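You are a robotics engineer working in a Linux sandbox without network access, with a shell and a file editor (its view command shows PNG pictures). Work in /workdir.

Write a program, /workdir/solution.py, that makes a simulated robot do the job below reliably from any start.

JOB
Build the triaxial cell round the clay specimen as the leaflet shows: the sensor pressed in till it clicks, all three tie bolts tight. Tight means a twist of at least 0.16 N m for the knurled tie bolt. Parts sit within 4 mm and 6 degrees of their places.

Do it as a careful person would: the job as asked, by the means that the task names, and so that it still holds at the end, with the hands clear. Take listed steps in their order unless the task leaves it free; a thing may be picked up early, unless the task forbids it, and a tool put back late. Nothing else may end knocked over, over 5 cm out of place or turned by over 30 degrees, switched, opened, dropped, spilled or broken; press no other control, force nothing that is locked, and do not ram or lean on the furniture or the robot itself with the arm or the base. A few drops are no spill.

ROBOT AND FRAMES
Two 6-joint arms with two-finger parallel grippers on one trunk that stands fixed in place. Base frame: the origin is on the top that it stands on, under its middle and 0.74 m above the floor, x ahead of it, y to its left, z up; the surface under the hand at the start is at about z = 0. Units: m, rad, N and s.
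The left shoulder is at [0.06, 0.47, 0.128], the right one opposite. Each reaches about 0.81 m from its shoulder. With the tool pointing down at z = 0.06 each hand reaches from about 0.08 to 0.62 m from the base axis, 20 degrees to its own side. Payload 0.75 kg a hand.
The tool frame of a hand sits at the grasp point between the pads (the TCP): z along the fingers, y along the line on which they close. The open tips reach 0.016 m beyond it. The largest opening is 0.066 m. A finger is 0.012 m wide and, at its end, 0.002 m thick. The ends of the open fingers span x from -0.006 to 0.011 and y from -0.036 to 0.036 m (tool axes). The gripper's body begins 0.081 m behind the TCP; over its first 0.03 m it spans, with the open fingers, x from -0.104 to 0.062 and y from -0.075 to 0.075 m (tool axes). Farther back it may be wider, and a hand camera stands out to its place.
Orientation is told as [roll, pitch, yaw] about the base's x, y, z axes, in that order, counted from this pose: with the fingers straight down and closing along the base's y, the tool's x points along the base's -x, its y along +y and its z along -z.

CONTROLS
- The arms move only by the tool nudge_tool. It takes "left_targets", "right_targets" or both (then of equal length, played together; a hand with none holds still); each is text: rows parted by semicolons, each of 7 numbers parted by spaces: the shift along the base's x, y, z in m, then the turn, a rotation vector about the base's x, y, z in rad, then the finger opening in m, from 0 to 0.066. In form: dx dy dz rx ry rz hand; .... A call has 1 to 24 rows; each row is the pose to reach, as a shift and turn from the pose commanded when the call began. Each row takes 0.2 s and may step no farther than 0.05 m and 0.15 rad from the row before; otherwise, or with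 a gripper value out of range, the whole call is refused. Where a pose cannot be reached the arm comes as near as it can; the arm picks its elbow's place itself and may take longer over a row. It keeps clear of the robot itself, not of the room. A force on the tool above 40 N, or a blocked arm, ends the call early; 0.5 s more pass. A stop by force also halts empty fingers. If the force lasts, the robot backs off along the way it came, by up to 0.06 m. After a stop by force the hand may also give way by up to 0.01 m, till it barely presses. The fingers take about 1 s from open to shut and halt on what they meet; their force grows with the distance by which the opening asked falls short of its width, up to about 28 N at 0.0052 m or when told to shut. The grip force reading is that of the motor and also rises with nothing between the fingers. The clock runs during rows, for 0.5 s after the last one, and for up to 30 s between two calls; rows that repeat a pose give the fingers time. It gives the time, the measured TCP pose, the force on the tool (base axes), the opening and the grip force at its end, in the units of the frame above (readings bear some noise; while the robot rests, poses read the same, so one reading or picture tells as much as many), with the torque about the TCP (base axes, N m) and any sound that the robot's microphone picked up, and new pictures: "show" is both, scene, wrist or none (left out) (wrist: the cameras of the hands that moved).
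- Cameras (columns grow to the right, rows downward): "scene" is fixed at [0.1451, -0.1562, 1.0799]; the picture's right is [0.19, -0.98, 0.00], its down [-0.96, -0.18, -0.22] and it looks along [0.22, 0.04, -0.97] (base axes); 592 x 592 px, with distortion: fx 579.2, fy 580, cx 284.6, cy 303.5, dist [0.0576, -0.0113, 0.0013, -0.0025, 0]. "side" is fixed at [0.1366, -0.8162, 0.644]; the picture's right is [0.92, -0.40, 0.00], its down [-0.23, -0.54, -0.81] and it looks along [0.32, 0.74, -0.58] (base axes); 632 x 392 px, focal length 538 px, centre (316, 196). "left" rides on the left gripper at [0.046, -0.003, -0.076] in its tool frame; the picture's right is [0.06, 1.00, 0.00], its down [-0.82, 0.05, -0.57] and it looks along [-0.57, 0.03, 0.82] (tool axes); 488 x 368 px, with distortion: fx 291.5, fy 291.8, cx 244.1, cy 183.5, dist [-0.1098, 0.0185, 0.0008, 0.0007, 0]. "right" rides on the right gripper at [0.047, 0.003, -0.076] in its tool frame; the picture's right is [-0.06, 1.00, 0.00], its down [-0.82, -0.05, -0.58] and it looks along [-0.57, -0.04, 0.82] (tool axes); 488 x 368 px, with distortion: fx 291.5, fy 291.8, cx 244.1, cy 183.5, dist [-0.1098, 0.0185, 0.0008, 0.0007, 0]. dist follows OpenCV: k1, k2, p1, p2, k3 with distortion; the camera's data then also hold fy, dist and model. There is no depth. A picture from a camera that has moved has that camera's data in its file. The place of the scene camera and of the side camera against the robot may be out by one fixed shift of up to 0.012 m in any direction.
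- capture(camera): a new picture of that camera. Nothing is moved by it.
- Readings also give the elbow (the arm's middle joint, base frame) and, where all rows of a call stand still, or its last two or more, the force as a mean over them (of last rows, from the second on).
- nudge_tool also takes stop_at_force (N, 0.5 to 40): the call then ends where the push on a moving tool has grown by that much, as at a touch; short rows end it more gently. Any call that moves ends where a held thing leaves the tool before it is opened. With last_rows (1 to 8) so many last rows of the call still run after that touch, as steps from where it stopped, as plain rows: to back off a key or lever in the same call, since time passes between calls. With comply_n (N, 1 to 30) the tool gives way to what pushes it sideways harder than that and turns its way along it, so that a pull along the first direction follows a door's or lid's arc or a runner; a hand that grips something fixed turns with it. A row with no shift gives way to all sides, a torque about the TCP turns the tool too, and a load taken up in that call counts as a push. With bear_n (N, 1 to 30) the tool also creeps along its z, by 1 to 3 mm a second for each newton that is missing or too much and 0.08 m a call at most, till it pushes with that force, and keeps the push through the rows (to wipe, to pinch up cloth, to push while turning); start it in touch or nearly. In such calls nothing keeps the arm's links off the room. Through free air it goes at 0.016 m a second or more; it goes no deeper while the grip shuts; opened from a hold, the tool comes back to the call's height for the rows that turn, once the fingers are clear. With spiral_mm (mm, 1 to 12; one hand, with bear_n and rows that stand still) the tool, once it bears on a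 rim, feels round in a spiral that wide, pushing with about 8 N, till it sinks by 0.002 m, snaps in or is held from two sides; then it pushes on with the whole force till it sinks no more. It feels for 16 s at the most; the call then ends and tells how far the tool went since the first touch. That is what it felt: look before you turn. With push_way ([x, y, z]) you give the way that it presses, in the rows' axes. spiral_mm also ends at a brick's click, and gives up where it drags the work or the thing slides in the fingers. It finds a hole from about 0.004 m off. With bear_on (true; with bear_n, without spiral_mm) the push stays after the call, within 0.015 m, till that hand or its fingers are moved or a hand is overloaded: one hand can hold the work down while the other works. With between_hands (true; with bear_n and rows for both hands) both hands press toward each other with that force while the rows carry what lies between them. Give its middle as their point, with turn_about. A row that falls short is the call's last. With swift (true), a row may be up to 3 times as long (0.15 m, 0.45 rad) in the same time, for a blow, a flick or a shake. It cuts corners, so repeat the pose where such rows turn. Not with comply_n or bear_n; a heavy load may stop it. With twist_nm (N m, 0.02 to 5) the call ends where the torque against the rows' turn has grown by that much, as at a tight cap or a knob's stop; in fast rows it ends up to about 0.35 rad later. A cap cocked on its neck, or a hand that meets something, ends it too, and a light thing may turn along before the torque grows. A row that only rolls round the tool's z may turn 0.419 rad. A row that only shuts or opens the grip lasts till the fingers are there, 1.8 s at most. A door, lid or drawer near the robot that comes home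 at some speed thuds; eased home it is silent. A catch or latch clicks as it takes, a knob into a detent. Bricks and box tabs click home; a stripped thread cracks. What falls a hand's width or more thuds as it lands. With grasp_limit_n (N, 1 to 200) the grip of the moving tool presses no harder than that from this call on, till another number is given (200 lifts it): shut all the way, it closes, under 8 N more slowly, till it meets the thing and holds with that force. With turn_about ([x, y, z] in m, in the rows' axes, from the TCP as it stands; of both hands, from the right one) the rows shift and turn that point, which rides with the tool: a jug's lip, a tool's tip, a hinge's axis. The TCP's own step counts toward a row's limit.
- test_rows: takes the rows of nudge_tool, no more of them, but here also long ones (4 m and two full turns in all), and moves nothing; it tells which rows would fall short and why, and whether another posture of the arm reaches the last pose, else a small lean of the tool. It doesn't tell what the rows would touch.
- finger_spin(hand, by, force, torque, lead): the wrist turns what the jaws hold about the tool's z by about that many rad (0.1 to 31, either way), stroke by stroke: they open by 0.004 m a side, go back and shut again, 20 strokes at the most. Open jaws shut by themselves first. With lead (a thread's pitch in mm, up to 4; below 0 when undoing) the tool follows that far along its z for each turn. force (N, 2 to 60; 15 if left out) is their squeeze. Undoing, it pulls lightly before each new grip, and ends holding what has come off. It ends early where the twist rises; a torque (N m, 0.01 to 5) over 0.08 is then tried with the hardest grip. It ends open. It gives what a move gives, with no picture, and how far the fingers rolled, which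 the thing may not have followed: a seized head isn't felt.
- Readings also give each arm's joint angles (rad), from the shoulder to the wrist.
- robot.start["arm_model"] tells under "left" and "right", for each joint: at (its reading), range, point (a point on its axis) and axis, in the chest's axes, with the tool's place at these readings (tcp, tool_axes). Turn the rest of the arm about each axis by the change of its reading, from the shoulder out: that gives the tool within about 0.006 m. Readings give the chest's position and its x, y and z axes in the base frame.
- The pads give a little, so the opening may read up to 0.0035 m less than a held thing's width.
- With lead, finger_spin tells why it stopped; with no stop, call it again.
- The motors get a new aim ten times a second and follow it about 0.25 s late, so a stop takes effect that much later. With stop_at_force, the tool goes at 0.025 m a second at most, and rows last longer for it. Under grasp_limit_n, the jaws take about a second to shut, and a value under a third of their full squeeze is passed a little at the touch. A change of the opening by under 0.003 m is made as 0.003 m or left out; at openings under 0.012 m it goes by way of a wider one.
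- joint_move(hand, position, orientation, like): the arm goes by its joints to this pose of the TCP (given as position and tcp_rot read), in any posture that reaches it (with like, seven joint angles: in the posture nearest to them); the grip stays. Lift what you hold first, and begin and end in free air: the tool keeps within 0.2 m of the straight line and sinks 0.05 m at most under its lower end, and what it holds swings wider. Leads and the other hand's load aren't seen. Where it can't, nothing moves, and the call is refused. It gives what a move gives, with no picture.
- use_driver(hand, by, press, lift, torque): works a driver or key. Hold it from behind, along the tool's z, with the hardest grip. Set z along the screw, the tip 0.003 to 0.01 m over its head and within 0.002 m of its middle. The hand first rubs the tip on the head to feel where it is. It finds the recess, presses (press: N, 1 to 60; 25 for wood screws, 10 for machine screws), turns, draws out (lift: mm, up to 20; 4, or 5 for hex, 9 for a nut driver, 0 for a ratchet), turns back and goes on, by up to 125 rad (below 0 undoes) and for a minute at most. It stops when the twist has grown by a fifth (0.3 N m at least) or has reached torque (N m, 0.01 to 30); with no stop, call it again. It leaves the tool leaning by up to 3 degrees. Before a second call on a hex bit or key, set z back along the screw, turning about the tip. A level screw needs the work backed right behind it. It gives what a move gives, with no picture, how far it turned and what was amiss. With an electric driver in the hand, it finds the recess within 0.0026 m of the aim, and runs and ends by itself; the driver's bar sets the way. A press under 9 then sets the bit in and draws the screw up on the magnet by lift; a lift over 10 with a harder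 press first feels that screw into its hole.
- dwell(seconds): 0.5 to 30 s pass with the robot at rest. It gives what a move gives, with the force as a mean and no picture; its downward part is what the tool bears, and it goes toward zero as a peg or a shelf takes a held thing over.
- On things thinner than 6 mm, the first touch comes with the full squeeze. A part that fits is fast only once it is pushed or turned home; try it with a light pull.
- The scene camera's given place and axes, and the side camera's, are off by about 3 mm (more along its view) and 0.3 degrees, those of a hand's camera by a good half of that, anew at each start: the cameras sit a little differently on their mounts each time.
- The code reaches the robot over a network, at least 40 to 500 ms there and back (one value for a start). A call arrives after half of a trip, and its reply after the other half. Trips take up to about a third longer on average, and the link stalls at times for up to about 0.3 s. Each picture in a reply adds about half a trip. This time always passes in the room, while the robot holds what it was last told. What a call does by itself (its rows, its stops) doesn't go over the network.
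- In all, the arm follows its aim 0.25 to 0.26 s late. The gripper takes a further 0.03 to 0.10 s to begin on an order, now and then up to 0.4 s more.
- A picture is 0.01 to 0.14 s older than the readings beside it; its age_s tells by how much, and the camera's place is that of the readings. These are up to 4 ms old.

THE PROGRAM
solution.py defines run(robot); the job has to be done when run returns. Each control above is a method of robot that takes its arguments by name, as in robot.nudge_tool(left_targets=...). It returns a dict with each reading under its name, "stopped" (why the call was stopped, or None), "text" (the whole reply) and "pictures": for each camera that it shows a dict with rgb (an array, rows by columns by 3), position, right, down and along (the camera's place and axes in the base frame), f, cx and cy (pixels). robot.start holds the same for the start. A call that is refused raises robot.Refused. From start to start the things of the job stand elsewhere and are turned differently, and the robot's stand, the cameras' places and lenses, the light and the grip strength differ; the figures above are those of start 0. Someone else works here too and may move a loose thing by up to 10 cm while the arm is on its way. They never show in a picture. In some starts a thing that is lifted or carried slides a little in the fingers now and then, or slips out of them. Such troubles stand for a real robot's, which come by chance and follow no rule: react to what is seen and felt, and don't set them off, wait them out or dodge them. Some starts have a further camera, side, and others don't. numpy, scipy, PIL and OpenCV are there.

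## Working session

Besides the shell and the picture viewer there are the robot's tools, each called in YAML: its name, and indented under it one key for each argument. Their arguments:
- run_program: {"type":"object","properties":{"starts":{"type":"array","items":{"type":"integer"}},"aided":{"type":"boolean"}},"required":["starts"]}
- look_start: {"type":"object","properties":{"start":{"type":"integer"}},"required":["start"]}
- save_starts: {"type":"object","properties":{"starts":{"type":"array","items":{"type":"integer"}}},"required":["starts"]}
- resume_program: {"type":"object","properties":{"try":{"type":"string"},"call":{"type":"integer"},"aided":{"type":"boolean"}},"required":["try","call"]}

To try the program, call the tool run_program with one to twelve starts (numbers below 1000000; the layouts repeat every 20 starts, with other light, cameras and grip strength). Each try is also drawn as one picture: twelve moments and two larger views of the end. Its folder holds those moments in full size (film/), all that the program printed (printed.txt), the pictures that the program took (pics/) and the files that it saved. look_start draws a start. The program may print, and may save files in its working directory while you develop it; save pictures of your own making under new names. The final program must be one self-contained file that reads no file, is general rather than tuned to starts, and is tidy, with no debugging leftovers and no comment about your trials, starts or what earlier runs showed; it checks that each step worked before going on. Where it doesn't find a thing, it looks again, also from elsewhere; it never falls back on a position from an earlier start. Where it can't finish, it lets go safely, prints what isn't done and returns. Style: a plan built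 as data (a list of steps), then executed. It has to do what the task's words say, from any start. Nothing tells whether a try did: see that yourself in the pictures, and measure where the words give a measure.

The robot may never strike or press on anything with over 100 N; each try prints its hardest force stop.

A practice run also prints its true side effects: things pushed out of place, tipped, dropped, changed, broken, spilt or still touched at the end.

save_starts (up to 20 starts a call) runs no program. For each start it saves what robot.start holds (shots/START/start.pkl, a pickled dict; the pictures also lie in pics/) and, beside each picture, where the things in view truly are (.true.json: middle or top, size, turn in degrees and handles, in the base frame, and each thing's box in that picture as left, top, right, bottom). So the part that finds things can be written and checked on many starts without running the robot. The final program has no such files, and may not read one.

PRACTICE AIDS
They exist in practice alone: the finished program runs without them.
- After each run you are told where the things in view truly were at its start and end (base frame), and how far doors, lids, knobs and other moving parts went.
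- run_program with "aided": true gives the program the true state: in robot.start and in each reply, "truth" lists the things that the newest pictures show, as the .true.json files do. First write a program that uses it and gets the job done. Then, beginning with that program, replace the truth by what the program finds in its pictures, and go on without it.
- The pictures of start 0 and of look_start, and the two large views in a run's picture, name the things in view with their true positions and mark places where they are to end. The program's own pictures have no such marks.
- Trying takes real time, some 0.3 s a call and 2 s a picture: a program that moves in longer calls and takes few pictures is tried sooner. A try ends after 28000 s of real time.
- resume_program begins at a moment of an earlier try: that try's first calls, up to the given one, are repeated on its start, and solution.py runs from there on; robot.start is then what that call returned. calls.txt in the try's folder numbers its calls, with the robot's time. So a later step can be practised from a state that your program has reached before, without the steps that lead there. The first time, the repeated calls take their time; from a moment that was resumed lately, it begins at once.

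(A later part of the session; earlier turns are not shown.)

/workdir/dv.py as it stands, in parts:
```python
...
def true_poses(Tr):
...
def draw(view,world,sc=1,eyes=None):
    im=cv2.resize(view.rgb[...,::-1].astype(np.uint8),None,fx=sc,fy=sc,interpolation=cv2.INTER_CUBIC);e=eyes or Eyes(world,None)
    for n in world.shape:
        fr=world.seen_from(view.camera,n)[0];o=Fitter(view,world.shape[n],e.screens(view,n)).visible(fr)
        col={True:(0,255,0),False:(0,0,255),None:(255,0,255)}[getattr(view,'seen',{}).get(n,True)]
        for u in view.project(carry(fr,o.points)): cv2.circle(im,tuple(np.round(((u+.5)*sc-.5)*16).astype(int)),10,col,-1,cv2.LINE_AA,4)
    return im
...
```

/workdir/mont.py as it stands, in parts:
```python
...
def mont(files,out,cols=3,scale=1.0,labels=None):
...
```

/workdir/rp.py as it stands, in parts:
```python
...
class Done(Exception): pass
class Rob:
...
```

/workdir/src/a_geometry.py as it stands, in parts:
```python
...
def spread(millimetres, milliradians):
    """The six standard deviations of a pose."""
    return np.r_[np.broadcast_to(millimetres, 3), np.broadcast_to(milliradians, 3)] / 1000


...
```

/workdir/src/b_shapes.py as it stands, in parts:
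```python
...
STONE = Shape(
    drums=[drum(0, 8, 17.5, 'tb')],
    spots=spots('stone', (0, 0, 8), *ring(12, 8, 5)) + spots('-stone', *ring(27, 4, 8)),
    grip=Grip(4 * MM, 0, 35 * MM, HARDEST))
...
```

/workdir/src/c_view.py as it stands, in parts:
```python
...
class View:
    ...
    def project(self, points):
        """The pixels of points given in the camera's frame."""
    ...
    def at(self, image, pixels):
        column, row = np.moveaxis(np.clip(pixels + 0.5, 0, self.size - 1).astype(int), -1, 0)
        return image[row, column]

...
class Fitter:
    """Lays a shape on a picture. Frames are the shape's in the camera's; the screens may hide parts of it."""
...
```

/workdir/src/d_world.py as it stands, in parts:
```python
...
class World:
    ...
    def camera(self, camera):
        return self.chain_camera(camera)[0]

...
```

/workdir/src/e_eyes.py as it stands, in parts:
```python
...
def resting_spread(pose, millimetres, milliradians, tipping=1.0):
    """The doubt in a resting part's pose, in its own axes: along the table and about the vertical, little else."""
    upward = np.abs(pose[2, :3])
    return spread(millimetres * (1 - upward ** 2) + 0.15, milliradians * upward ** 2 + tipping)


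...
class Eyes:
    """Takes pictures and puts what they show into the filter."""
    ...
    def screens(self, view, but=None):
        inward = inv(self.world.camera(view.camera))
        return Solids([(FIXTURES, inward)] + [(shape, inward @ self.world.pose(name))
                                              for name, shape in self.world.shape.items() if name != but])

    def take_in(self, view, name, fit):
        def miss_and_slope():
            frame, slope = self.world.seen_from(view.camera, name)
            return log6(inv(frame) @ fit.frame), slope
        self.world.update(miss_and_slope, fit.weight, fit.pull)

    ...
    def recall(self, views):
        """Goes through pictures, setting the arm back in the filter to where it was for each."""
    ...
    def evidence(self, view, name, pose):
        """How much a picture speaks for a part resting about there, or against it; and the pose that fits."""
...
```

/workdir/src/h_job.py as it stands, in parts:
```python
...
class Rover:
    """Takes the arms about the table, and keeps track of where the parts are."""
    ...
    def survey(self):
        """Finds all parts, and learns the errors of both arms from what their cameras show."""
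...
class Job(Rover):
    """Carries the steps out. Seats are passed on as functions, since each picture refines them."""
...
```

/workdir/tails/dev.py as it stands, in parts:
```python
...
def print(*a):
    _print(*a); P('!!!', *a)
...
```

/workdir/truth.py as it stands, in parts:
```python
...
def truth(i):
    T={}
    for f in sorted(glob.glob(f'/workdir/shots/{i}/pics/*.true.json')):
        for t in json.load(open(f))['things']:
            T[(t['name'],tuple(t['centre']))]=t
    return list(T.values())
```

```bash
cd /workdir && cat src/e_eyes.py && cat src/d_world.py
```

```text
# ---------------------------------------------------------------- following and finding the parts

TABLE_LOW, TABLE_HIGH = np.array([-0.06, -0.62]), np.array([0.78, 0.58])
SCENERY = ('rack', 'leaflet')
FAINT = ('tube', 'ram')
LEEWAY = scatter(spread(1.0, 8))
# How a part moves between the pads: while it is carried, when it touches something, and when it slides.
CREEP, GIVE, SLIDE = spread([0.2, 0.05, 0.2], [1, 3, 1]), spread([0.3, 0.15, 0.3], [8, 12, 8]), spread([4, 0, 4], [0, 70, 0])
SHOVE = spread([0.6, 0.6, 0], [0, 0, 8])


def table_grid(step, low=TABLE_LOW, high=TABLE_HIGH):
    x, y = np.meshgrid(*(np.arange(first, last, step) for first, last in zip(low, high)))
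    return np.c_[x.ravel(), y.ravel(), np.zeros(x.size)]


def lying_frame(shape):
    """A turned part at rest on its side, with its axis along x."""
    ends = np.array([(height, part.radius) for part in shape.drums for height in (part.low, part.high)])
    middle = (ends[:, 0].min() + ends[:, 0].max()) / 2
    slopes = np.linspace(-0.12, 0.12, 49)[:, None]
    heights = (ends[:, 1] * np.cos(slopes) - (ends[:, 0] - middle) * np.sin(slopes)).max(1)
    return rigid(turn(Y, np.pi / 2 - slopes[heights.argmin(), 0]), heights.min() * Z) @ shift(-middle * Z)


def resting_frames(shape, lying):
    """The ways in which a shape may rest, each with its first spot over the origin."""
    rest = lying_frame(shape) if lying else np.eye(4)
    rest = shift(-carry(rest, shape.spots[0].point)[0] * (X + Y)) @ rest
    sector = 2 * np.pi / (1 if lying else shape.symmetry or 360)
    return rigid(turn(Z, np.arange(0, sector - 1e-3, np.radians(10 if lying else 4)))) @ rest


def resting_spread(pose, millimetres, milliradians, tipping=1.0):
    """The doubt in a resting part's pose, in its own axes: along the table and about the vertical, little else."""
    upward = np.abs(pose[2, :3])
    return spread(millimetres * (1 - upward ** 2) + 0.15, milliradians * upward ** 2 + tipping)


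def is_surprise(fit, guess, cov):
    """Whether a fit lies farther from a guess than the doubt in both explains."""
    pull = fit.weight @ log6(inv(guess) @ fit.frame) + fit.pull
    weight = fit.weight + inv(LEEWAY) / 100
    return pull @ np.linalg.solve(weight + weight @ cov @ weight, pull) > 30


class Eyes:
    """Takes pictures and puts what they show into the filter."""

    def __init__(self, world, arms):
        self.world, self.arms = world, arms
        self.table_colour, self.missed = {}, Counter()

    def view(self, camera):
        world, view = self.world, View(camera, self.arms.picture(camera))
        view.angles = world.angles.get(camera)
        inward = inv(world.camera(camera))
        for hand in HANDS:
            links = robot_links(hand, world.tool(hand), world.opening[hand], np.arange(16, -72, -4))
            for centres, radii in links[:2] if hand == camera else links:
                view.block_out(carry(inward, centres), radii, 6 if hand == camera else 3)
        grid = table_grid(0.012, (0.05, -0.55), (0.55, 0.45))
        rays = carry(inward, grid)
        rays = rays[view.shows(rays) & (norm(rays, axis=1) < 2.2 * world.camera(camera)[2, 3])]
        rays = rays[~self.screens(view).hide(rays, np.zeros(3), 8 * MM)]
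        if len(rays) > 40:
            self.table_colour[camera] = np.median(view.at(view.colours, view.project(rays)), axis=0)
        view.table = self.table_colour.setdefault(camera, np.median(view.colours, axis=(0, 1)))
        return view

    def screens(self, view, but=None):
        inward = inv(self.world.camera(view.camera))
        return Solids([(FIXTURES, inward)] + [(shape, inward @ self.world.pose(name))
                                              for name, shape in self.world.shape.items() if name != but])

    def take_in(self, view, name, fit):
        def miss_and_slope():
            frame, slope = self.world.seen_from(view.camera, name)
            return log6(inv(frame) @ fit.frame), slope
        self.world.update(miss_and_slope, fit.weight, fit.pull)

    def best_fit(self, view, name, guess, cov):
        """Fits a part near a guess. The camera of the hand that holds it also looks whether it has slid."""
        world = self.world
        fitter = Fitter(view, world.shape[name], self.screens(view, name))
        fit = fitter.fit(guess, cov + LEEWAY)
        if fit and fit.support < 0.7 and world.holder[name] == view.camera:
            slid = fitter.fit(guess, cov + LEEWAY + scatter(SLIDE, world.pads(name)))
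            if slid and slid.count > 40 and slid.support > max(fit.support + 0.2, 0.62):
                return slid
        return fit

    def track(self, view, name):
        """Refines a part from a picture. Says True if it is there, False if it is not, None if it cannot be told."""
        world, holder = self.world, self.world.holder[name]
        guess, slope = world.seen_from(view.camera, name)
        cov = slope @ world.cov @ slope.T
        fit = view.resolves(guess[:3, 3]) and self.best_fit(view, name, guess, cov)
        if not fit:
            return None
        if fit.support < (0.5 if fit.colour > 0.15 or holder else 0.7):
            return False
        if fit.colour < 0.15 and fit.count < 60:
            return None
        if is_surprise(fit, guess, cov):
            if fit.support < (0.8 if name in FAINT else 0.62) or fit.count < 30 or holder == 'base':
                return False
            if holder:
                moved = GIVE + SLIDE * (holder == view.camera)
                if is_surprise(fit, guess, cov + scatter(moved, world.pads(name))):
                    return False
                world.loosen(name, moved, world.pads(name))
            elif name == 'base' and view.camera in HANDS:
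                world.loosen((view.camera, 'slack'), 2 * SLACK)
                world.loosen(name, SHOVE)
            else:
                world.loosen(name, np.abs(log6(inv(guess) @ fit.frame)))
        self.take_in(view, name, fit)
        return True

    def check_slots(self, view):
        """The rim of the head plate fits however it is turned, so its slots are searched for by themselves."""
        world = self.world
        angle = Fitter(view, HEAD, self.screens(view, 'head')).better_turn(world.seen_from(view.camera, 'head')[0])
        if angle:
            world.value['head'] = world.value['head'] @ rigid(turn(Z, angle))
            world.loosen('head', spread(0, [0, 0, 15]))
            self.track(view, 'head')

    def look(self, camera):
        """A picture, and for each known part whether it was seen in its place."""
        view = self.view(camera)
        view.seen = {name: self.track(view, name) for name in SHAPES if name in self.world.shape and name not in SCENERY}
        for name, seen in view.seen.items():
            self.missed[name] = 0 if seen else self.missed[name] + (seen is False)
        if view.seen.get('head') and camera in HANDS:
            self.check_slots(view)
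        return view

    def free_cells(self, name, cells):
        """Those places on the table or the rack's plate where a loose part could rest."""
        world = self.world
        if 'leaflet' in world.shape and name != 'leaflet':
            x, y, _ = carry(inv(world.pose('leaflet')), cells).T
            cells = cells[(y < -0.005) | (np.abs(x) > 0.215 + 0.2 * y)]
        if 'rack' in world.shape:
            on_rack = Solids([(RACK, world.pose('rack'))]).distance(cells + 4 * MM * Z) < 6 * MM
            cells = np.vstack([cells, cells[on_rack] + RACK_TOP * MM * Z])
        return cells[world.solids([name]).distance(cells + 12 * MM * Z, 0.02) > 6 * MM]

    def likely_poses(self, view, name, lying, near=None, most=15):
        """The resting poses at which the spots of a part best have their colours."""
        shape, inward = SHAPES[name], inv(self.world.camera(view.camera))
        rests, step = resting_frames(shape, lying), 3 * MM
        if name == 'leaflet':
            rests, step = rests[rests[:, 0, 1] > 0.5], 9 * MM       # it is large, and it faces the robot
        offsets = carry(rests, np.array([spot.point for spot in shape.spots]))
        cells = self.free_cells(name, table_grid(step) if near is None else table_grid(step, near[:2] - 0.14, near[:2] + 0.14))
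        points = carry(inward, cells + offsets[0, 0])
        first = view.likeness(shape.spots[0].colour, view.project(points)) * view.shows(points) * view.resolves(points)
        likely, kept = np.flatnonzero(first > 0.25), []
        for batch in np.array_split(likely, len(likely) * len(rests) // 100000 + 1):
            cell, rest = np.repeat(batch, len(rests)), np.tile(np.arange(len(rests)), len(batch))
            lost = 1 - first[cell]
            for k, spot in enumerate(shape.spots[1:], 1):
                points = carry(inward, cells[cell] + offsets[rest, k])
                lost = lost + np.where(view.shows(points), 1 - view.likeness(spot.colour, view.project(points)), 0.5)
                keep = lost < 0.55 * k + 1
                cell, rest, lost = cell[keep], rest[keep], lost[keep]
            keep = np.argsort(lost)[:5000]
            kept.append((cell[keep], rest[keep], lost[keep]))
        cell, rest, lost = map(np.concatenate, zip(*kept))
        poses = []
        while len(cell) and len(poses) < most:
            best = lost.argmin()
            poses.append((1 - lost[best] / len(shape.spots), shift(cells[cell[best]]) @ rests[rest[best]]))
            keep = norm(cells[cell] - cells[cell[best]], axis=1) > 4 * step
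            cell, rest, lost = cell[keep], rest[keep], lost[keep]
        return poses

    def recall(self, views):
        """Goes through pictures, setting the arm back in the filter to where it was for each."""
        now = dict(self.world.angles)
        for view in views:
            if view.camera in HANDS:
                self.world.note_angles(view.camera, view.angles)
            yield view
        for hand in HANDS:
            self.world.note_angles(hand, now[hand])

    def evidence(self, view, name, pose):
        """How much a picture speaks for a part resting about there, or against it; and the pose that fits."""
        eye = self.world.camera(view.camera)
        doubt = resting_spread(pose, 9 if name == 'leaflet' else 3, 50) + spread(3 * eye[2, 3], 3)
        fit = Fitter(view, SHAPES[name], self.screens(view, name)).fit(inv(eye) @ pose, np.diag(doubt ** 2))
        if fit is None or not view.resolves(fit.frame[:3, 3]):
            return 0, pose
        foot = carry(eye @ fit.frame @ inv(pose), pose[:3, 3])[0]
        foot = eye[:3, 3] + (foot - eye[:3, 3]) * (pose[2, 3] - eye[2, 3]) / (foot[2] - eye[2, 3])
        return (fit.support * np.sqrt(fit.colour) - 0.45) * min(1, fit.count / 25), rigid(pose[:3, :3], foot)

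    def find(self, name, views, ways, hints=()):
        """Looks for a part, upright or lying as the ways allow, and enters it anew if the pictures agree on a place."""
        candidates, poses, near = [], [], hints[0][:3, 3] if hints else None
        for view in self.recall(views):
            guesses = [guess for lying in ways for guess in self.likely_poses(view, name, lying, near)]
            for likeness, pose in guesses + [(1, hint) for hint in hints]:
                evidence, pose = self.evidence(view, name, pose)
                candidates.append((likeness * (evidence + 0.45), pose))
        for _, pose in sorted(candidates, key=lambda candidate: -candidate[0]):
            if len(poses) < 12 and all(norm((pose - other)[:3, 3]) > 7 * MM for other in poses):
                poses.append(pose)
        sums = np.sum([[self.evidence(view, name, pose)[0] for pose in poses] for view in self.recall(views)], axis=0)
        if not poses or sums.max() < 0.1:
            return False
        pose = poses[sums.argmax()]
        turning = 100 if SHAPES[name].symmetry or is_lying(pose) else 0
        self.world.add(name, SHAPES[name], pose, resting_spread(pose, 12 if len(views) == 1 else 4, turning))
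        self.missed[name] = 0
        return any([self.track(view, name) for view in self.recall(views)]) or self.world.forget(name)


# ---------------------------------------------------------------- the filter

SLACK = spread(0.6, 2.0)
PAD = 10 * MM       # from the tool's origin to the middle of the pads


def scatter(sigma, axes=np.eye(4)):
    """The covariance of a frame that is in doubt along and about these axes."""
    root = adjoint(axes) * sigma
    return root @ root.T


class World:
    """What is known of the parts and of the robot's errors: named blocks of six numbers, filtered."""

    def __init__(self, start):
        self.value, self.block, self.cov = {}, {}, np.zeros((0, 0))
        self.shape, self.holder = {}, {}
        self.angles, self.opening, self.lens_as_read = {}, {}, {}
        for hand in HANDS:
            tool = read_tool(start, hand)
            self.lens_as_read[hand] = inv(tool) @ read_camera(start['pictures'][hand])
            self.angles[hand] = read_angles(start, hand, [tool])
            self.opening[hand] = start[f'{hand}_opening']
            self.put((hand, 'mount'), shift(SHOULDER[hand]), spread(6, 6))
            self.put((hand, 'joints'), np.zeros(6), np.array([12, 10, 10, 40, 30, 45]) / 1000)
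            self.put((hand, 'slack'), np.eye(4), SLACK)
            self.put((hand, 'lens'), self.lens_as_read[hand], spread(1.5, 4))
        self.put('scene', read_camera(start['pictures']['scene']), spread(7, 5))

    def put(self, name, value, sigma):
        """Starts a block afresh."""
        if name not in self.block:
            self.block[name] = slice(len(self.cov), len(self.cov) + 6)
            self.cov = np.pad(self.cov, (0, 6))
        self.value[name] = value
        self.cov[self.block[name]] = self.cov[:, self.block[name]] = 0
        self.loosen(name, sigma)

    def loosen(self, name, sigma, axes=np.eye(4)):
        self.cov[self.block[name], self.block[name]] += scatter(sigma, axes)

    def add(self, name, shape, pose, sigma, holder=None):
        self.shape[name], self.holder[name] = shape, holder
        self.put(name, pose, sigma)

    def forget(self, name):
        self.shape.pop(name, None)
        self.holder[name] = None

    def note_angles(self, hand, angles):
        """Takes in a reading; the farther the arm has gone, the more of its slack is new."""
        kept = np.exp(-norm(angles - self.angles[hand]) / 0.4) * 0.93
        name = hand, 'slack'
        self.value[name] = exp6(kept * log6(self.value[name]))
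        self.cov[self.block[name]] *= kept
        self.cov[:, self.block[name]] *= kept
        self.loosen(name, SLACK * np.sqrt(1 - kept ** 2))
        self.angles[hand] = angles

    def chain(self, name, parent=None):
        """The frame of a block on top of its parent, and its motion for each number of the state."""
        frame, slope = parent or (np.eye(4), np.zeros((6, len(self.cov))))
        frame, slope = frame @ self.value[name], slope.copy()
        slope[:, self.block[name]] += adjoint(frame)
        return frame, slope

    def chain_tool(self, hand):
        mount, slope = self.chain((hand, 'mount'))
        tool, motions = forward(self.angles[hand] + self.value[hand, 'joints'])
        slope[:, self.block[hand, 'joints']] = adjoint(mount) @ motions
        return self.chain((hand, 'slack'), (mount @ tool, slope))

    def chain_camera(self, camera):
        return self.chain((camera, 'lens'), self.chain_tool(camera)) if camera in HANDS else self.chain(camera)

    def chain_holder(self, holder):
        return holder and (self.chain_tool(holder) if holder in HANDS else self.chain_part(holder))

    def chain_part(self, name):
        return self.chain(name, self.chain_holder(self.holder[name]))

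    def tool(self, hand):
        return self.chain_tool(hand)[0]

    def camera(self, camera):
        return self.chain_camera(camera)[0]

    def pose(self, name):
        return self.chain_part(name)[0]

    def held(self, hand):
        return next((name for name, holder in self.holder.items() if holder == hand), None)

    def in_hand(self, name):
        return self.holder[name] in HANDS

    def pads(self, name):
        """The middle of the pads in the frame of the part that they hold."""
        return inv(self.value[name]) @ shift(PAD * Z)

    def solids(self, but=()):
        """The fixtures and the parts that are not in a hand."""
        return Solids([(FIXTURES, np.eye(4))] + [(shape, self.pose(name)) for name, shape in self.shape.items()
                                                 if name not in but and not self.in_hand(name)])

    def angles_for(self, hand, tools):
        """The joint readings at which the tool truly has these frames."""
        nominal = inv(self.value[hand, 'mount']) @ tools @ inv(self.value[hand, 'slack'])
        return inverse(nominal) - self.value[hand, 'joints']

    def tools_at(self, hand, readings):
        nominal = np.array([forward(angles + self.value[hand, 'joints'])[0] for angles in readings])
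        return self.value[hand, 'mount'] @ nominal @ self.value[hand, 'slack']

    def seen_from(self, camera, name):
        """A part's frame in a camera's, and its motion in its own axes for each number of the state."""
        (eye, eye_slope), (pose, slope) = self.chain_camera(camera), self.chain_part(name)
        return inv(eye) @ pose, adjoint(inv(pose)) @ (slope - eye_slope)

    def hand_over(self, name, holder):
        """From now on the part rides with this hand or this other part, or with nothing."""
        pose, slope = self.chain_part(name)
        parent, parent_slope = self.chain_holder(holder) or (np.eye(4), 0)
        change = np.eye(len(self.cov))
        change[self.block[name]] = adjoint(inv(pose)) @ (slope - parent_slope)
        self.cov = change @ self.cov @ change.T
        self.value[name], self.holder[name] = inv(parent) @ pose, holder

    def grasp(self, name, hand):
        """The fingers have shut on a part: its axis now lies midway between them."""
        self.hand_over(name, hand)
        self.loosen(name, spread([1, 1, 0.4], [12, 12, 8]))
        points = self.shape[name].grip.height * Z + [[0, 0, 0], [0, 0, 0.03]]

        def miss_and_slope():
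            across = self.value[name][1, :3]
            slope = np.zeros((2, len(self.cov)))
            slope[:, self.block[name]] = np.c_[[across] * 2, np.cross(points, across)]
            return -carry(self.value[name], points)[:, 1], slope
        self.update(miss_and_slope, np.diag(np.array([0.25, 0.6]) ** -2) / MM ** 2)

    def update(self, miss_and_slope, weight, pull=0):
        """An iterated Kalman update. The function gives what the state misses a measurement by, and its slope."""
        before, step = dict(self.value), np.zeros(len(self.cov))
        for _ in range(2):
            miss, slope = miss_and_slope()
            gain = self.cov @ slope.T @ inv(weight @ slope @ self.cov @ slope.T + np.eye(len(miss)))
            step = gain @ (weight @ (miss + slope @ step) + pull)
            for name, value in before.items():
                part = step[self.block[name]]
                self.value[name] = value + part if value.ndim == 1 else value @ exp6(part)
        self.cov -= gain @ weight @ slope @ self.cov
        self.cov = (self.cov + self.cov.T) / 2
```

```bash
cd /workdir && cat src/b_shapes.py && cat rp.py && cat dv.py
```

```text
# ---------------------------------------------------------------- the shapes of the parts (given in mm)

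Drum = namedtuple('Drum', 'x y low high radius edges')      # edges: top rim, bottom rim, sides
Spot = namedtuple('Spot', 'point colour')
# Upright, the fingertips have to stay above the floor. Lying, a part may also be taken at other heights and widths.
Grip = namedtuple('Grip', 'height floor width squeeze others', defaults=[()])
Shape = namedtuple('Shape', 'drums spots lines blocks grip symmetry', defaults=((), (), None, None))


def drum(low, high, radius, edges='', at=(0, 0)):
    return Drum(at[0] * MM, at[1] * MM, low * MM, high * MM, radius * MM, edges)


def spots(colour, *points):
    return [Spot(np.array(point) * MM, colour) for point in points]


def ring(radius, height, count, phase=0.0):
    return radius * level(phase + np.arange(count) * 2 * np.pi / count) + height * Z


def lines(*corners):
    return [np.array(pair) * MM for pair in zip(corners, corners[1:])]


def block(low, high, frame=np.eye(4)):
    return frame @ shift(np.add(low, high) * MM / 2), np.subtract(high, low) * MM / 2


HARDEST = 200
BOLT_CIRCLE, INSERT_TOP, PORT = 46, 34, np.array([0, -110, 36])
BOLT_TURNS = turn(Z, np.arange(3) * 2 * np.pi / 3)
INSERTS, SLOTS = BOLT_TURNS @ [0, BOLT_CIRCLE, INSERT_TOP], BOLT_TURNS @ [0, BOLT_CIRCLE, 12]
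PEDESTAL_TOP, GASKET_TOP, RACK_TOP = 42, 24, 8
BOLT_SOCKETS, EMPTY_SOCKETS = [(-80, 0), (0, 0), (80, 0)], [(-42, -84), (42, -84)]
LEAFLET_FACE = rigid(turn(X, np.radians(-30)), 3 * MM * Z)

BASE = Shape(
    drums=[drum(0, 22.6, 75, 't'), drum(22.6, 24, 73.5), drum(24, 24, 30.4, 't'), drum(24, 28.8, 25.5, 't'),
           drum(29, PEDESTAL_TOP, 17.2, 't'), drum(24, 36, 10.9, 't', PORT), drum(36, 36, 6.7, 't', PORT)]
    + [part for at in INSERTS for part in (drum(24, 34, 9, 't', at), drum(34, 34, 5.2, 't', at))],
    lines=lines((-16, -80, 22.8), (-16, -128.5, 22.8), (16, -128.5, 22.8), (16, -80, 22.8)),
    blocks=[block((-16, -129, 0), (16, -70, 24)), block((-106, -16, 0), (106, 16, 30))],
    spots=spots('steel', (0, 0, 42)) + spots('iron', *ring(63, 24, 6), (0, -86, 24))
    + spots('brass', PORT + 8.5 * X, PORT - 8.5 * X, *(INSERTS + 6.5 * X), *(INSERTS - 6.5 * X))
    + spots('-iron', *ring(92, 20, 4, np.pi / 4)),
    symmetry=1)
SENSOR = Shape(
    drums=[drum(-10, 20.4, 11.5, 'tbs'), drum(20.4, 22, 10.1, 't'), drum(22, 29, 6, 'tbs'), drum(29, 30, 5, 't'),
           drum(-17, -10, 12, 'bs'), drum(-29, -17, 4.8, 'bs')],
    spots=spots('yellow', (0, 0, 6), (0, 0, -3), (0, 0, 15)) + spots('steel', (0, 0, -20), (0, 0, -26))
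    + spots('black', (0, 0, 27)),
    grip=Grip(6 * MM, -18 * MM, 23 * MM, HARDEST, np.array([(16, 23), (-4, 23), (-14.5, 24), (-26.5, 10)]) * MM))
STONE = Shape(
    drums=[drum(0, 8, 17.5, 'tb')],
    spots=spots('stone', (0, 0, 8), *ring(12, 8, 5)) + spots('-stone', *ring(27, 4, 8)),
    grip=Grip(4 * MM, 0, 35 * MM, HARDEST))
CLAY = Shape(
    drums=[drum(0, 70, 17.5, 'tbs')],
    spots=spots('clay', (0, 0, 35), (0, 0, 8), *ring(12, 66, 4), *ring(12, 12, 4, np.pi / 4)),
    grip=Grip(52 * MM, 0, 35 * MM, 4))
CAP = Shape(
    drums=[drum(0, 16, 17.5, 'tb'), drum(16, 16, 6.3, 't')],
    spots=spots('steel', (0, 0, 16)) + spots('black', *ring(12, 16, 6)) + spots('-black', *ring(32, 8, 6)),
    grip=Grip(10 * MM, 0, 35 * MM, HARDEST))
TUBE = Shape(
    drums=[drum(0, 132, 30, 'tbs')],
    spots=spots('glass', (0, 0, 66), *ring(24, 125, 6), *ring(24, 10, 6), *ring(24, 66, 6)),
    grip=Grip(112 * MM, 0, 60 * MM, HARDEST))
HEAD = Shape(
    drums=[drum(6, 18, 57, 'tb'), drum(0, 6, 25.5), drum(18, 36, 14, 't'), drum(36, 36, 6.7, 't')],
    lines=[line @ rotation.T for rotation in BOLT_TURNS
           for line in lines((-3.5, 56, 18), (-3.5, 42.6, 18), (3.5, 42.6, 18), (3.5, 56, 18))],
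    spots=spots('-red', (0, 0, 36)) + spots('red', *ring(48, 18, 6)) + spots('brass', *ring(10, 36, 3))
    + spots('-red', *ring(47, 18, 3, np.pi / 2), *ring(53, 18, 3, np.pi / 2)),
    grip=Grip(27 * MM, 19 * MM, 28 * MM, HARDEST), symmetry=3)
BOLT = Shape(
    drums=[drum(173, 174, 12.9, 't'), drum(160.4, 173, 13.6, 'bs'), drum(147, 160.4, 4.5), drum(144.2, 147, 7.6, 'b'),
           drum(0, 144, 2.9, 'bs')],
    spots=spots('brass', (0, 0, 170), *ring(8, 170, 4)) + spots('shaft', (0, 0, 120), (0, 0, 60)),
    grip=Grip(167 * MM, 155 * MM, 27 * MM, 26))
RAM = Shape(
    drums=[drum(61, 74, 9.85, 'tbs'), drum(74, 75, 8.7), drum(0, 61, 4.9, 'bs')],
    spots=spots('steel', (0, 0, 75), *ring(5, 75, 3)) + spots('shaft', (0, 0, 42), (0, 0, 30), (0, 0, 18), (0, 0, 5))
    + spots('-shaft', *ring(13, 25, 6)),
    grip=Grip(68 * MM, 55 * MM, 20 * MM, HARDEST))
RACK = Shape(
    drums=[drum(RACK_TOP, 48, 9, 't', at) for at in BOLT_SOCKETS] + [drum(RACK_TOP, 34, 10, '', at) for at in EMPTY_SOCKETS],
    lines=lines((-110, -112, 8), (-110, 28, 8), (110, 28, 8), (110, -112, 8), (-110, -112, 8)),
    blocks=[block((-110, -112, 0), (110, 28, RACK_TOP))],
    spots=spots('brass', (0, 0, 182), (-80, 0, 182), (80, 0, 182), (-87, 0, 182), (87, 0, 182), (0, 8, 182), (0, -8, 182))
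    + spots('iron', *itertools.product((-100, 0, 100), (-102, -50), [8])),
    symmetry=1)
LEAFLET = Shape(
    drums=[],
    lines=[carry(LEAFLET_FACE, line) for line in lines((-210, 0, 0), (210, 0, 0), (210, 0, 297), (-210, 0, 297), (-210, 0, 0))],
    blocks=[block((-210, 0, 0), (210, 5, 300), LEAFLET_FACE), block((-210, 0, 0), (210, 193, 10))],
    spots=[Spot(carry(LEAFLET_FACE, np.array([x, 0, z]) * MM)[0], colour) for colour, x, z in (
        [('paper', x, z) for x in (0, -200, 200, -100, 100) for z in (8, 150, 290)]
        + [('-paper', x, z) for x in (-225, 225) for z in (30, 150, 270)] + [('-paper', x, -15) for x in (-150, 0, 150)])],
    symmetry=1)

LONG_PARTS = ('sensor', 'clay', 'tube', 'bolt', 'ram')
SHAPES = {'base': BASE, 'rack': RACK, 'leaflet': LEAFLET, 'head': HEAD, 'clay': CLAY, 'sensor': SENSOR,
          'stone 1': STONE, 'stone 2': STONE, 'cap': CAP, 'tube': TUBE, 'ram': RAM,
          'bolt 1': BOLT, 'bolt 2': BOLT, 'bolt 3': BOLT}


def axis_ends(shape):
    return np.outer([min(part.low for part in shape.drums), max(part.high for part in shape.drums)], Z)


def skin(shape):
    """Points all over the drums of a shape."""
    points = []
    for x, y, low, high, radius, _ in shape.drums:
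        for height in np.linspace(low, high, int((high - low) / 0.015) + 2):
            points.append(ring(radius, height, int(radius / 0.003) + 2) + [x, y, 0])
    return np.vstack(points)


# ---------------------------------------------------------------- the shape of the robot

FINGER_SECTIONS = np.array([(16, -6, 6.5, 0, 2), (-10, -14, 11, 3.5, 13), (-32, -22, 16, 6, 23),
                            (-48, -28, 27, 8, 27), (-72, -22, 22, 11, 30)])
HAND_BALLS = [[(x, y, -93, 18) for x in (-14, 14) for y in (-60, -30, 0, 30, 60)],
              [(50, 0, -81, 14), (32, 0, -92, 10)],
              [(-83, -12, -106, 25), (-83, 12, -106, 25), (-48, 0, -118, 18)],
              [(0, -15, -122, 30), (0, 15, -122, 30), (0, 0, -160, 36), (0, 0, -200, 42)]]
FIXTURES = Shape(drums=[drum(0, 50, 48), drum(50, 140, 32), drum(140, 600, 45, at=(-60, 0))]
                 + [part for at in SHOULDER.values()
                    for part in (drum(0, 20, 105, at=at / MM), drum(0, 180, 66, at=at / MM))], spots=[])


def finger(side, opening, heights):
    """Points round one finger at these places along the tool's axis."""
    x_low, x_high, y_in, y_out = (np.interp(heights, *FINGER_SECTIONS[::-1, [0, k]].T) for k in (1, 2, 3, 4))
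    corners = ((x_low, y_in), (x_high, y_in), (x_low, y_out), (x_high, y_out), ((x_low + x_high) / 2, y_out))
    return np.vstack([np.c_[x, side * (y + opening / MM / 2), heights] for x, y in corners]) * MM


def robot_links(hand, tools, opening, heights=(16, 8, -2, -12, -23, -35, -48, -66)):
    """For tool frames, the links of an arm as groups of balls: their centres and radii. The fingers come first."""
    links = []
    for side in (-1, 1):
        points = finger(side, opening, np.array(heights))
        links.append((carry(tools, points), np.zeros(len(points))))
    links += [(carry(tools, np.array(balls)[:, :3] * MM), np.array(balls)[:, 3] * MM) for balls in HAND_BALLS]
    angles = inverse(shift(-SHOULDER[hand]) @ tools)
    elbow = SHOULDER[hand] + turn(Z, angles[..., 0]) @ turn(Y, angles[..., 1]) @ UPPER_ARM
    wrist = tools[..., :3, 3] - HAND_LENGTH * tools[..., :3, 2]
    for end, shares, radii in ((wrist, np.linspace(0, 0.86, 7), [52, 45, 32, 30, 30, 34, 40]),
                               (SHOULDER[hand], np.linspace(0.15, 0.45, 3), [42, 32, 32])):
        links.append((elbow[..., None, :] + shares[:, None] * (end - elbow)[..., None, :], np.array(radii) * MM))
    return links


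class Solids:
    """Drums and blocks in the room, to measure distances to and to cast rays at."""

    def __init__(self, placed):
        frames, halves, self.round = [], [], []
        for shape, pose in placed:
            drums = [(shift([x, y, (low + high) / 2]), (radius, radius, (high - low) / 2))
                     for x, y, low, high, radius, _ in shape.drums if high > low]
            for frame, half in drums + list(shape.blocks):
                frames.append(pose @ frame)
                halves.append(half)
            self.round += [True] * len(drums) + [False] * len(shape.blocks)
        self.inward = inv(np.reshape(frames, (-1, 4, 4)))
        self.halves, self.round = np.reshape(halves, (-1, 3)), np.array(self.round, bool)

    def distance(self, points, far=0.12):
        """From each point to the nearest solid, up to the far limit."""
        flat = points.reshape(-1, 3)
        nearest = np.full(len(flat), far)
        for inward, half, is_round in zip(self.inward, self.halves, self.round):
            local = flat @ inward[:3, :3].T + inward[:3, 3]
            near = np.flatnonzero((np.abs(local[:, 0]) < half[0] + far) & (np.abs(local[:, 1]) < half[1] + far))
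            out = np.abs(local[near]) - half
            if is_round:
                out = np.c_[np.hypot(local[near, 0], local[near, 1]) - half[0], out[:, 2]]
            nearest[near] = np.minimum(nearest[near], norm(np.maximum(out, 0), axis=1) + np.minimum(out.max(1), 0))
        return nearest.reshape(points.shape[:-1])

    def hide(self, points, eye, grown):
        """Which points have a drum, grown by that much, between them and the eye."""
        inward, halves = self.inward[self.round], self.halves[self.round] + grown
        start = carry(inward, points)
        ray = carry(inward, eye[None]) - start + 1e-9
        ends = (np.array([-1, 1])[:, None, None] * halves[:, 2:] - start[..., 2]) / ray[..., 2]
        first, last = np.maximum(ends.min(0), 0), np.minimum(ends.max(0), 1)
        closest = np.clip(-(start * ray)[..., :2].sum(-1) / (ray[..., :2] ** 2).sum(-1), first, last)
        return ((first < last) & (norm((start + closest[..., None] * ray)[..., :2], axis=-1) < halves[:, :1])).any(0)
"""replay a logged run through the current code as long as the kinds of calls agree"""
from dv import *
class Done(Exception): pass
class Rob:
    class Refused(Exception): pass
    def __init__(s,run):
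        s.L=load(run);s.k=0;s.start=s.L[0][3];s.n=0
    def __getattr__(s,name):
        def call(**kw):
            s.k+=1
            while s.k<len(s.L) and s.L[s.k][1]=='dwell' and name!='dwell': s.k+=1
            if s.k>=len(s.L): raise Done('end')
            s.n,nm,k0,r=s.L[s.k]
            if nm!=name or k0.get('camera')!=kw.get('camera'): raise Done(f'diverged at {s.n}: {nm} vs {name}')
            if nm=='capture': p=r['pictures'][kw['camera']];return {'pictures':{kw['camera']:dict(p,rgb=cv2.imread(p['file'])[...,::-1])}}
            return r
        return call
if __name__=='__main__':
    import sys
    run=sys.argv[1];rob=Rob(run);job=Job(rob);TP=true_poses(truth(int(run.split('t')[-1])%20))
    f=Eyes.find
    def find(self,name,views,*a):
        r=f(self,name,views,*a);w=self.world
        print(rob.n,'find',name,len(views),(w.pose(name)[:3,3]*1000,err(name,w.pose(name),TP)) if r else 'MISS',flush=True);return r
    Eyes.find=find
    try: job.survey()
    except (Done,Trouble) as e: print(e)
"""offline helpers"""
import os;os.environ['OPENBLAS_NUM_THREADS']='1'
from core import *
import core,pickle,time,json,glob
from mont import mont
from truth import truth
np.set_printoptions(precision=1,suppress=True,linewidth=200)
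NM={'triaxial cell base':'base','porous stone':'stone','clay specimen':'clay','loading cap':'cap','clear tube':'tube','head plate':'head','loading ram':'ram','pressure sensor':'sensor','knurled tie bolt':'bolt','bolt rack':'rack','leaflet':'leaflet'}
def true_poses(Tr):
    out={};cnt={}
    for t in Tr:
        if t['name'] not in NM: continue
        k=NM[t['name']];R=turn(Z,np.radians(t['yaw']));p=np.array(t['centre'],float)
        if k=='sensor': R=R@turn(X,np.pi/2)
        else: p[2]=t['foot_top_z'][0]
        if k=='base': p=p+R@[0,.0265,0]
        if k=='rack': p=p+R@[0,.042,0]
        if k=='leaflet': p=p+R@[0,-.0965,0]
        if k in('stone','bolt'): cnt[k]=cnt.get(k,0)+1;k+=' %d'%cnt[k]
        out[k]=rigid(R,p)
    return out
def err(name,pose,TP):
    c=[(norm((pose-M)[:2,3]),M) for k,M in TP.items() if k.split()[0]==name.split()[0]]
    if not c: return np.full(4,np.nan)
    M=min(c,key=lambda c:c[0])[1];s=SHAPES[name].symmetry
    yaw=wrap(bearing(pose[:3,2])-bearing(M[:3,2])) if name=='sensor' else wrap(bearing(pose[:3,0])-bearing(M[:3,0]),2*np.pi/s) if s else 0
    return np.r_[(pose-M)[:3,3]*1000,np.degrees(yaw)]
def draw(view,world,sc=1,eyes=None):
    im=cv2.resize(view.rgb[...,::-1].astype(np.uint8),None,fx=sc,fy=sc,interpolation=cv2.INTER_CUBIC);e=eyes or Eyes(world,None)
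    for n in world.shape:
        fr=world.seen_from(view.camera,n)[0];o=Fitter(view,world.shape[n],e.screens(view,n)).visible(fr)
        col={True:(0,255,0),False:(0,0,255),None:(255,0,255)}[getattr(view,'seen',{}).get(n,True)]
        for u in view.project(carry(fr,o.points)): cv2.circle(im,tuple(np.round(((u+.5)*sc-.5)*16).astype(int)),10,col,-1,cv2.LINE_AA,4)
    return im
class Still:
    def __init__(s,pics): s.pics=pics
    def picture(s,c): return s.pics[c]
def load(run):
    L=pickle.load(open(f'runs/{run}/log.pkl','rb'));files=sorted(glob.glob(f'runs/{run}/pics/*.png'),key=lambda f:int(f.split('/')[-1].split('_')[0]));files=[f for f in files if '/000_' not in f];k=0
    for n,name,kw,r in L:
        if name=='capture': r['pictures'][kw['camera']]['file']=files[k];assert kw['camera'] in files[k];k+=1
    return L
class Replay(Arms):
    """steps through a log up to each next capture"""
    def __init__(s,run):
        s.L=load(run);s.start=s.reply=s.L[0][3];s.world=World(s.start);s.robot=s;s.k=0
    def next(s):
        while s.k+1<len(s.L):
            s.k+=1;n,name,kw,r=s.L[s.k]
            if name=='capture': return kw['camera']
            if 'left_position' in r: s.take_in(r)
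    def capture(s,camera):
        r=s.L[s.k][3];p=r['pictures'][camera];return {'pictures':{camera:dict(p,rgb=cv2.imread(p['file'])[...,::-1])}}
SW=[r.split('/')[1] for r in sorted(glob.glob('runs/01[01]_*'))]
def rel(w,TP,thr=1.2):
    N=[n for n in w.shape if n not in SCENERY];E=np.array([err(n,w.pose(n),TP) for n in N]);P=np.array([w.pose(n)[:2,3]*1000 for n in N]);ok=np.isfinite(E[:,0])&(norm(E[:,:2]-np.nanmedian(E[:,:2],0),axis=1)<12)
    A=np.zeros((len(N),2,3));A[:,0,0]=A[:,1,1]=1;A[:,0,2]=-P[:,1];A[:,1,2]=P[:,0];x=np.linalg.lstsq(A[ok].reshape(-1,3),E[ok,:2].ravel(),rcond=None)[0];R=E[:,:2]-A@x
    return 'rms %.2f '%np.sqrt((R[ok]**2).mean())+' '.join('%s(%.0f %.0f)'%(n,*r) for n,r in zip(N,R) if not norm(r)<thr*1.4)+' yaw '+' '.join('%s %.1f'%(n[:2],e[3]-np.degrees(x[2])) for n,e in zip(N,E) if n in('base','head','sensor'))
def looks(run):
    L={n:r for n,name,kw,r in load(run) if name=='capture'};out={}
    for n,cam,seen,frames,st in pickle.load(open(f'runs/{run}/looks.pkl','rb')): out[n]=(cam,seen,frames,st,L[n])
    return out
def relook(entry):
    """world as it was before the look, eyes, view"""
    cam,seen,frames,st,r=entry;d=pickle.loads(st);w=World.__new__(World);w.__dict__.update(d,shape={n:SHAPES[n] for n in d['shape']},cov=d['cov'].astype(float))
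    p=r['pictures'][cam];e=Eyes(w,Still({cam:dict(p,rgb=cv2.imread(p['file'])[...,::-1])}));return w,e,e.view(cam)
def show(run,ns,cols=3,sc=1.3,crop=None,raw=False,redo=False,out='v/a.png'):
    K=looks(run);ims=[];ns=[n for n in ns if n in K]
    for n in ns:
        cam,seen,frames,st,r=K[n];w,e,v=relook(K[n])
        if redo: v=e.look(cam);frames={k:w.seen_from(cam,k)[0] for k in w.shape};seen=v.seen
        im=cv2.resize(v.rgb[...,::-1].astype(np.uint8),None,fx=sc,fy=sc,interpolation=cv2.INTER_CUBIC)
        for k,fr in frames.items():
            if raw or k not in w.shape or k in SCENERY: continue
            o=Fitter(v,SHAPES[k],e.screens(v,k)).visible(fr);col={True:(0,255,0),False:(0,0,255),None:(255,0,255)}[seen.get(k)]
            for u in v.project(carry(fr,o.points)): cv2.circle(im,tuple(np.round(((u+.5)*sc-.5)*16).astype(int)),9,col,-1,cv2.LINE_AA,4)
        if crop:
            k,z,size=crop;u=v.project(carry(frames[k],np.array([z if np.ndim(z) else [0,0,z]])*MM))[0];im=cv2.getRectSubPix(im,(int(size*sc),)*2,tuple(map(float,(u+.5)*sc-.5)))
        ims.append(im)
    mont(ims,out,cols,1,[f'{n} {K[n][0]}' for n in ns])
def moves(run,state=None):
    """per nudge: hand, q before, commanded angles of each row, q after, kwargs, reply"""
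    L=pickle.load(open(f'runs/{run}/log.pkl','rb'));last=L[0][3];cmd={h:read_tool(last,h) for h in HANDS};out=[]
    if state: cmd=pickle.load(open('runs/'+state,'rb'))[2]['command']
    ang=lambda r,h:read_angles(r,h,[read_tool(r,h)])
    for n,name,kw,r in L[1:]:
        if 'left_position' not in r: continue
        if name=='joint_move': cmd[kw['hand']]=read_tool({'x_position':kw['position'],'x_tcp_rot':kw['orientation']},'x')
        if name=='nudge_tool':
            h='left' if 'left_targets' in kw else 'right';R=np.array([x.split() for x in kw[h+'_targets'].split(';')],float)
            F=rigid(Rotation.from_rotvec(R[:,3:6]).as_matrix()@cmd[h][:3,:3],cmd[h][:3,3]+R[:,:3]);cmd[h]=F[-1]
            if r['stopped'] or 'out of reach' in r['text']: cmd[h]=read_tool(r,h)
            out.append((n,h,ang(last,h),inverse(shift(-SHOULDER[h])@F),ang(r,h),kw,r))
        last=r
    return out
```

```bash
cd /workdir && cat > t15.py <<'E'
from rp import *
import sys
run='025_start215';rob=Rob(run);job=Job(rob);TP=true_poses(truth(15))
print({k:(v[:3,3]*1000) for k,v in TP.items()})
V=[]
vw=Eyes.view
def view(self,c):
    v=vw(self,c);v.n=rob.n;V.append(v);return v
Eyes.view=view
s=Rover.search
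def search(self,name,views,*a):
    print('search',name,rob.n)
    if name=='stone 2':
        raise Done('x')
    return s(self,name,views,*a)
Rover.search=search
try: job.survey()
except (Done,Trouble) as e: print(e)
w=job.world;e=job.eyes
print(w.pose('stone 2')[:3,3]*1000,w.pose('stone 1')[:3,3]*1000)
for k in range(3):
    try:
        while True:
            rob.k+=1;n,nm,k0,r=rob.L[rob.k];rob.n=n
            if nm=='capture': rob.k-=1;break
            if 'left_position' in r: job.arms.take_in(r)
        e.view(k0['camera'])
    except Done as x: print(x)
ims=[];lab=[]
for v in e.recall(V):
    pose=w.pose('stone 2');eye=w.camera(v.camera)
    doubt = resting_spread(pose, 3, 50) + spread(3 * eye[2, 3], 3)
    fit = Fitter(v, STONE, e.screens(v,'stone 2')).fit(inv(eye) @ pose, np.diag(doubt ** 2))
    u=v.project((inv(eye)@pose)[:3,3]+0)
    if fit:
        print(v.n,v.camera,'sup %.2f col %.2f n %d d %.2f'%(fit.support,fit.colour,fit.count,norm(fit.frame[:3,3])),'%.2f'%e.evidence(v,'stone 2',pose)[0],np.round(v.at(v.colours,u)-v.table,2).tolist(),v.at(v.rgb,u))
        ims.append(draw(v,w,1,e));lab.append(f'{v.n} {v.camera}')
mont(ims[:6],'v/a.png',3,1,lab)
E
python3 t15.py
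```

```text
{'base': array([227.2,  -8.3,   0. ]), 'stone 1': array([356., -74.,   0.]), 'clay': array([391., 255.,   0.]), 'stone 2': array([335., 400.,   0.]), 'cap': array([427., 318.,   0.]), 'tube': array([ 474., -128.,    0.]), 'head': array([495., 111.,   0.]), 'ram': array([ 549., -123.,    0.]), 'sensor': array([ 351., -260.,   12.]), 'bolt 1': array([ 506., -246.,    8.]), 'bolt 2': array([ 505., -326.,    8.]), 'bolt 3': array([ 505., -406.,    8.])}
search stone 2 45
x
[342.2 409.3  -0. ] [364.9 -64.    0. ]Traceback (most recent call last):
  File "/workdir/t15.py", line 26, in <module>
    if 'left_position' in r: job.arms.take_in(r)
                             ^^^^^^^^^^^^^^^^
AttributeError: 'Arms' object has no attribute 'take_in'
```

```bash
cd /workdir && cat src/g_arms.py
```

```text
# ---------------------------------------------------------------- driving the arms

COMPLIANCE = np.array([6.4, 6.4, 2.9, 20, 15, 66]) / 1000
SAG_PER_TORQUE = np.array([0, 2.95, 1.4, 9.5, 7.0, 0]) / 1000
FRICTION_BAND = np.array([2.2, 8.5, 8.0, 2.6, 3.2, 2.8]) / 1000
BAND_PER_TORQUE = np.array([0, 1.35, 0, 0, 0, 0]) / 1000
AIM_SCATTER = np.array([1.5, 1.8, 2.5, 2.5, 2.7, 3.2]) / 1000
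AIM_LOW, AIM_HIGH = JOINT_LOW - [0.015, 0.015, 0.2, 0.015, 0.1, 0.015], JOINT_HIGH + 0.015
ROW_SHIFT, ROW_TURN, ROWS_PER_CALL = 0.048, 0.145, 24


def weight_torques(angles):
    """What the arm's own weight asks of each joint."""
    tool, motions = forward(angles)
    elbow = turn(Z, angles[0]) @ turn(Y, angles[1]) @ UPPER_ARM
    wrist, hand = carry(tool, np.array([-HAND_LENGTH * Z, [-0.01, 0, -0.115]]))
    torques = np.zeros(6)
    for centre, weight, joints in ((0.6 * elbow, 7.85, 2), ((elbow + wrist) / 2, 8.34, 4), (hand, 9.81, 6)):
        torques[:joints] -= weight * (motions[:3] - skew(centre) @ motions[3:])[2, :joints]
    return torques


def friction_band(angles):
    return FRICTION_BAND + BAND_PER_TORQUE * np.abs(weight_torques(angles))


def tool_read_at(hand, angles):
    return shift(SHOULDER[hand]) @ forward(angles)[0]


def gap(first, second):
    """How far apart two frames lie, and by how much they are turned."""
    step = log6(inv(first) @ second)
    return norm(step[:3]), norm(step[3:])


def eased(count):
    """Shares of a way, one for each row, that start and end gently."""
    steps = np.minimum(np.minimum(np.arange(count), np.arange(count)[::-1]) + 0.7, 3)
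    return np.cumsum(steps) / steps.sum()


def stray(misses):
    """The largest of some misses, where those in height count less."""
    return norm(misses * [1, 1, 0.45], axis=-1).max()


class Arms:
    """Moves the arms to true poses, making up for the joints' friction, sag and reading errors."""

    def __init__(self, robot, world):
        self.robot, self.world, self.reply = robot, world, robot.start
        self.command, self.heard = {}, ''
        self.jaws = dict.fromkeys(HANDS, WIDE_OPEN)
        self.trim = {hand: np.zeros(6) for hand in HANDS}

    def call(self, control, **arguments):
        try:
            self.reply = reply = getattr(self.robot, control)(**arguments)
        except self.robot.Refused as refusal:
            raise Trouble(f'the robot refused: {refusal}') from refusal
        self.heard += reply['text'].partition('heard:')[2].partition('\n')[0]
        for hand in HANDS:
            self.world.note_angles(hand, read_angles(reply, hand, [read_tool(reply, hand)]))
            self.world.opening[hand] = reply[f'{hand}_opening']
        return reply

    def picture(self, camera):
        picture = self.robot.capture(camera=camera)['pictures'][camera]
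        if camera in HANDS:
            tools = [read_tool(self.reply, camera), read_camera(picture) @ inv(self.world.lens_as_read[camera])]
            self.world.note_angles(camera, read_angles(self.reply, camera, tools))
        return picture

    def resting_aims(self, hand, readings):
        """The commands under which the arm, with its weight and without friction, rests at these readings."""
        return readings - SAG_PER_TORQUE * np.apply_along_axis(weight_torques, -1, readings) + self.trim[hand]

    def anchor(self, hand):
        """Tells an arm to stay where it is, so that its command is known: at first, and after a stop has reset it."""
        self.command[hand] = read_tool(self.reply, hand)
        frame = tool_read_at(hand, np.clip(self.resting_aims(hand, self.world.angles[hand]), AIM_LOW, AIM_HIGH))
        self.call('joint_move', hand=hand, position=list(frame[:3, 3]), like=list(self.reply[f'{hand}_joint angles']),
                  orientation=list(Rotation.from_matrix(frame[:3, :3] @ FINGERS_DOWN).as_euler('xyz')))
        self.command[hand] = frame

    def send(self, hand, frames, **options):
        """Plays commanded frames as rows; says why they were cut short, if they were."""
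        for first in range(0, len(frames), ROWS_PER_CALL):
            chunk, origin = frames[first:first + ROWS_PER_CALL], self.command[hand]
            rows = [np.r_[frame[:3, 3] - origin[:3, 3], log6(frame @ inv(origin))[3:], self.jaws[hand]] for frame in chunk]
            text = ';'.join(' '.join(f'{number:.6f}' for number in row) for row in rows)
            reply = self.call('nudge_tool', **{f'{hand}_targets': text}, **options)
            if reply['stopped'] or 'out of reach' in reply['text']:
                self.anchor(hand)
                return reply['stopped'] or 'out of reach'
            self.command[hand] = chunk[-1]
        return None

    def play(self, hand, aims, **options):
        """Plays commanded joint angles, with rows put in where a step would be too long."""
        frames = [self.command[hand]]
        for aim in np.clip(aims, AIM_LOW, AIM_HIGH):
            last, frame = frames[-1], tool_read_at(hand, aim)
            count = int(np.max(np.divide(gap(last, frame), (ROW_SHIFT, ROW_TURN)))) + 1
            frames += [last @ exp6(log6(inv(last) @ frame) * (k + 1) / count) for k in range(count)]
        return self.send(hand, frames[1:], **options)

    def follow(self, hand, tools, **options):
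        """Takes the tool through true frames, one for each row, as far as the arm reaches."""
        readings = self.world.angles_for(hand, np.array(tools))
        count = np.cumprod(((readings > AIM_LOW) & (readings < AIM_HIGH)).all(1)).sum()
        stopped = self.drive(hand, readings[:count], **options) if count else None
        return stopped or ('out of reach' if count < len(tools) else None)

    def drive(self, hand, readings, free=True, **options):
        """Takes the joints through readings, one for each row. In free air it learns from what is left over."""
        path = np.vstack([self.world.angles[hand], readings])
        way = np.clip(np.diff(path, axis=0) / 0.0005, -1, 1) * (np.ptp(path, axis=0) > 0.0012)
        rest, push = self.resting_aims(hand, path), way * [friction_band(angles) for angles in readings]
        aims = [rest[0] + push[0]] if len(readings) > 1 else []
        stopped = self.play(hand, aims + list(rest[1:] + push) + [rest[-1] + push[-1]] * 2 + [rest[-1]], **options)
        if free and not stopped:
            left_over = np.clip(path[-1] - self.world.angles[hand], -0.015, 0.015) * np.abs(way[-1])
            learned = np.where(np.abs(left_over) > 2.2 * AIM_SCATTER, 0.6, 0.25) * left_over
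            self.trim[hand] = np.clip(self.trim[hand] + learned, -0.025, 0.025)
        return stopped

    def line(self, hand, goal, step=0.01, **options):
        """Goes to a frame in a straight line, by about that much in each row."""
        start = self.world.tool(hand)
        way = log6(inv(start) @ goal)
        count = int(max(norm(way[:3]) / step, norm(way[3:]) / 0.07)) + 1
        return self.follow(hand, [start @ exp6(way * share) for share in eased(count)], **options)

    def circle(self, hand, axis, grasp, angle, step=0.016, **options):
        """Goes round an axis, from a grasp given in that axis's frame."""
        def tools(shares):
            return axis @ rigid(turn(Z, angle * shares)) @ grasp

        length = joint_length(np.diff(self.world.angles_for(hand, tools(np.linspace(0, 1, 20))), axis=0)).sum()
        return self.follow(hand, tools(eased(int(length / step) + 4)), **options)

    def settle(self, hand, goal, within, points=PAD * Z, **options):
        """Corrects the arm till points that ride with the tool are where the goal puts them."""
        for _ in range(3):
            there = stray(carry(self.world.tool(hand), points) - carry(goal, points)) < within
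            if there or self.line(hand, goal, 0.007, **options):
                return

    def push(self, hand, force, point):
        """Leans the joints so that the tool bears with a force on a point that it touches, and eases off again."""
        angles = self.world.angles[hand]
        give = COMPLIANCE * (forward(angles)[1].T @ np.r_[force, np.cross(point - SHOULDER[hand], force)])
        give += np.clip(give / 0.01, -1, 1) * friction_band(angles)
        shares = np.array([0.2, 0.4, 0.6, 0.8, 1, 1, 1, 1, 0.6, 0.3, 0.1])
        return self.play(hand, self.resting_aims(hand, angles) + np.outer(shares, give))

    def grip(self, hand, opening, **options):
        self.jaws[hand] = opening
        return self.send(hand, [self.command[hand]] * 2, **options)
```

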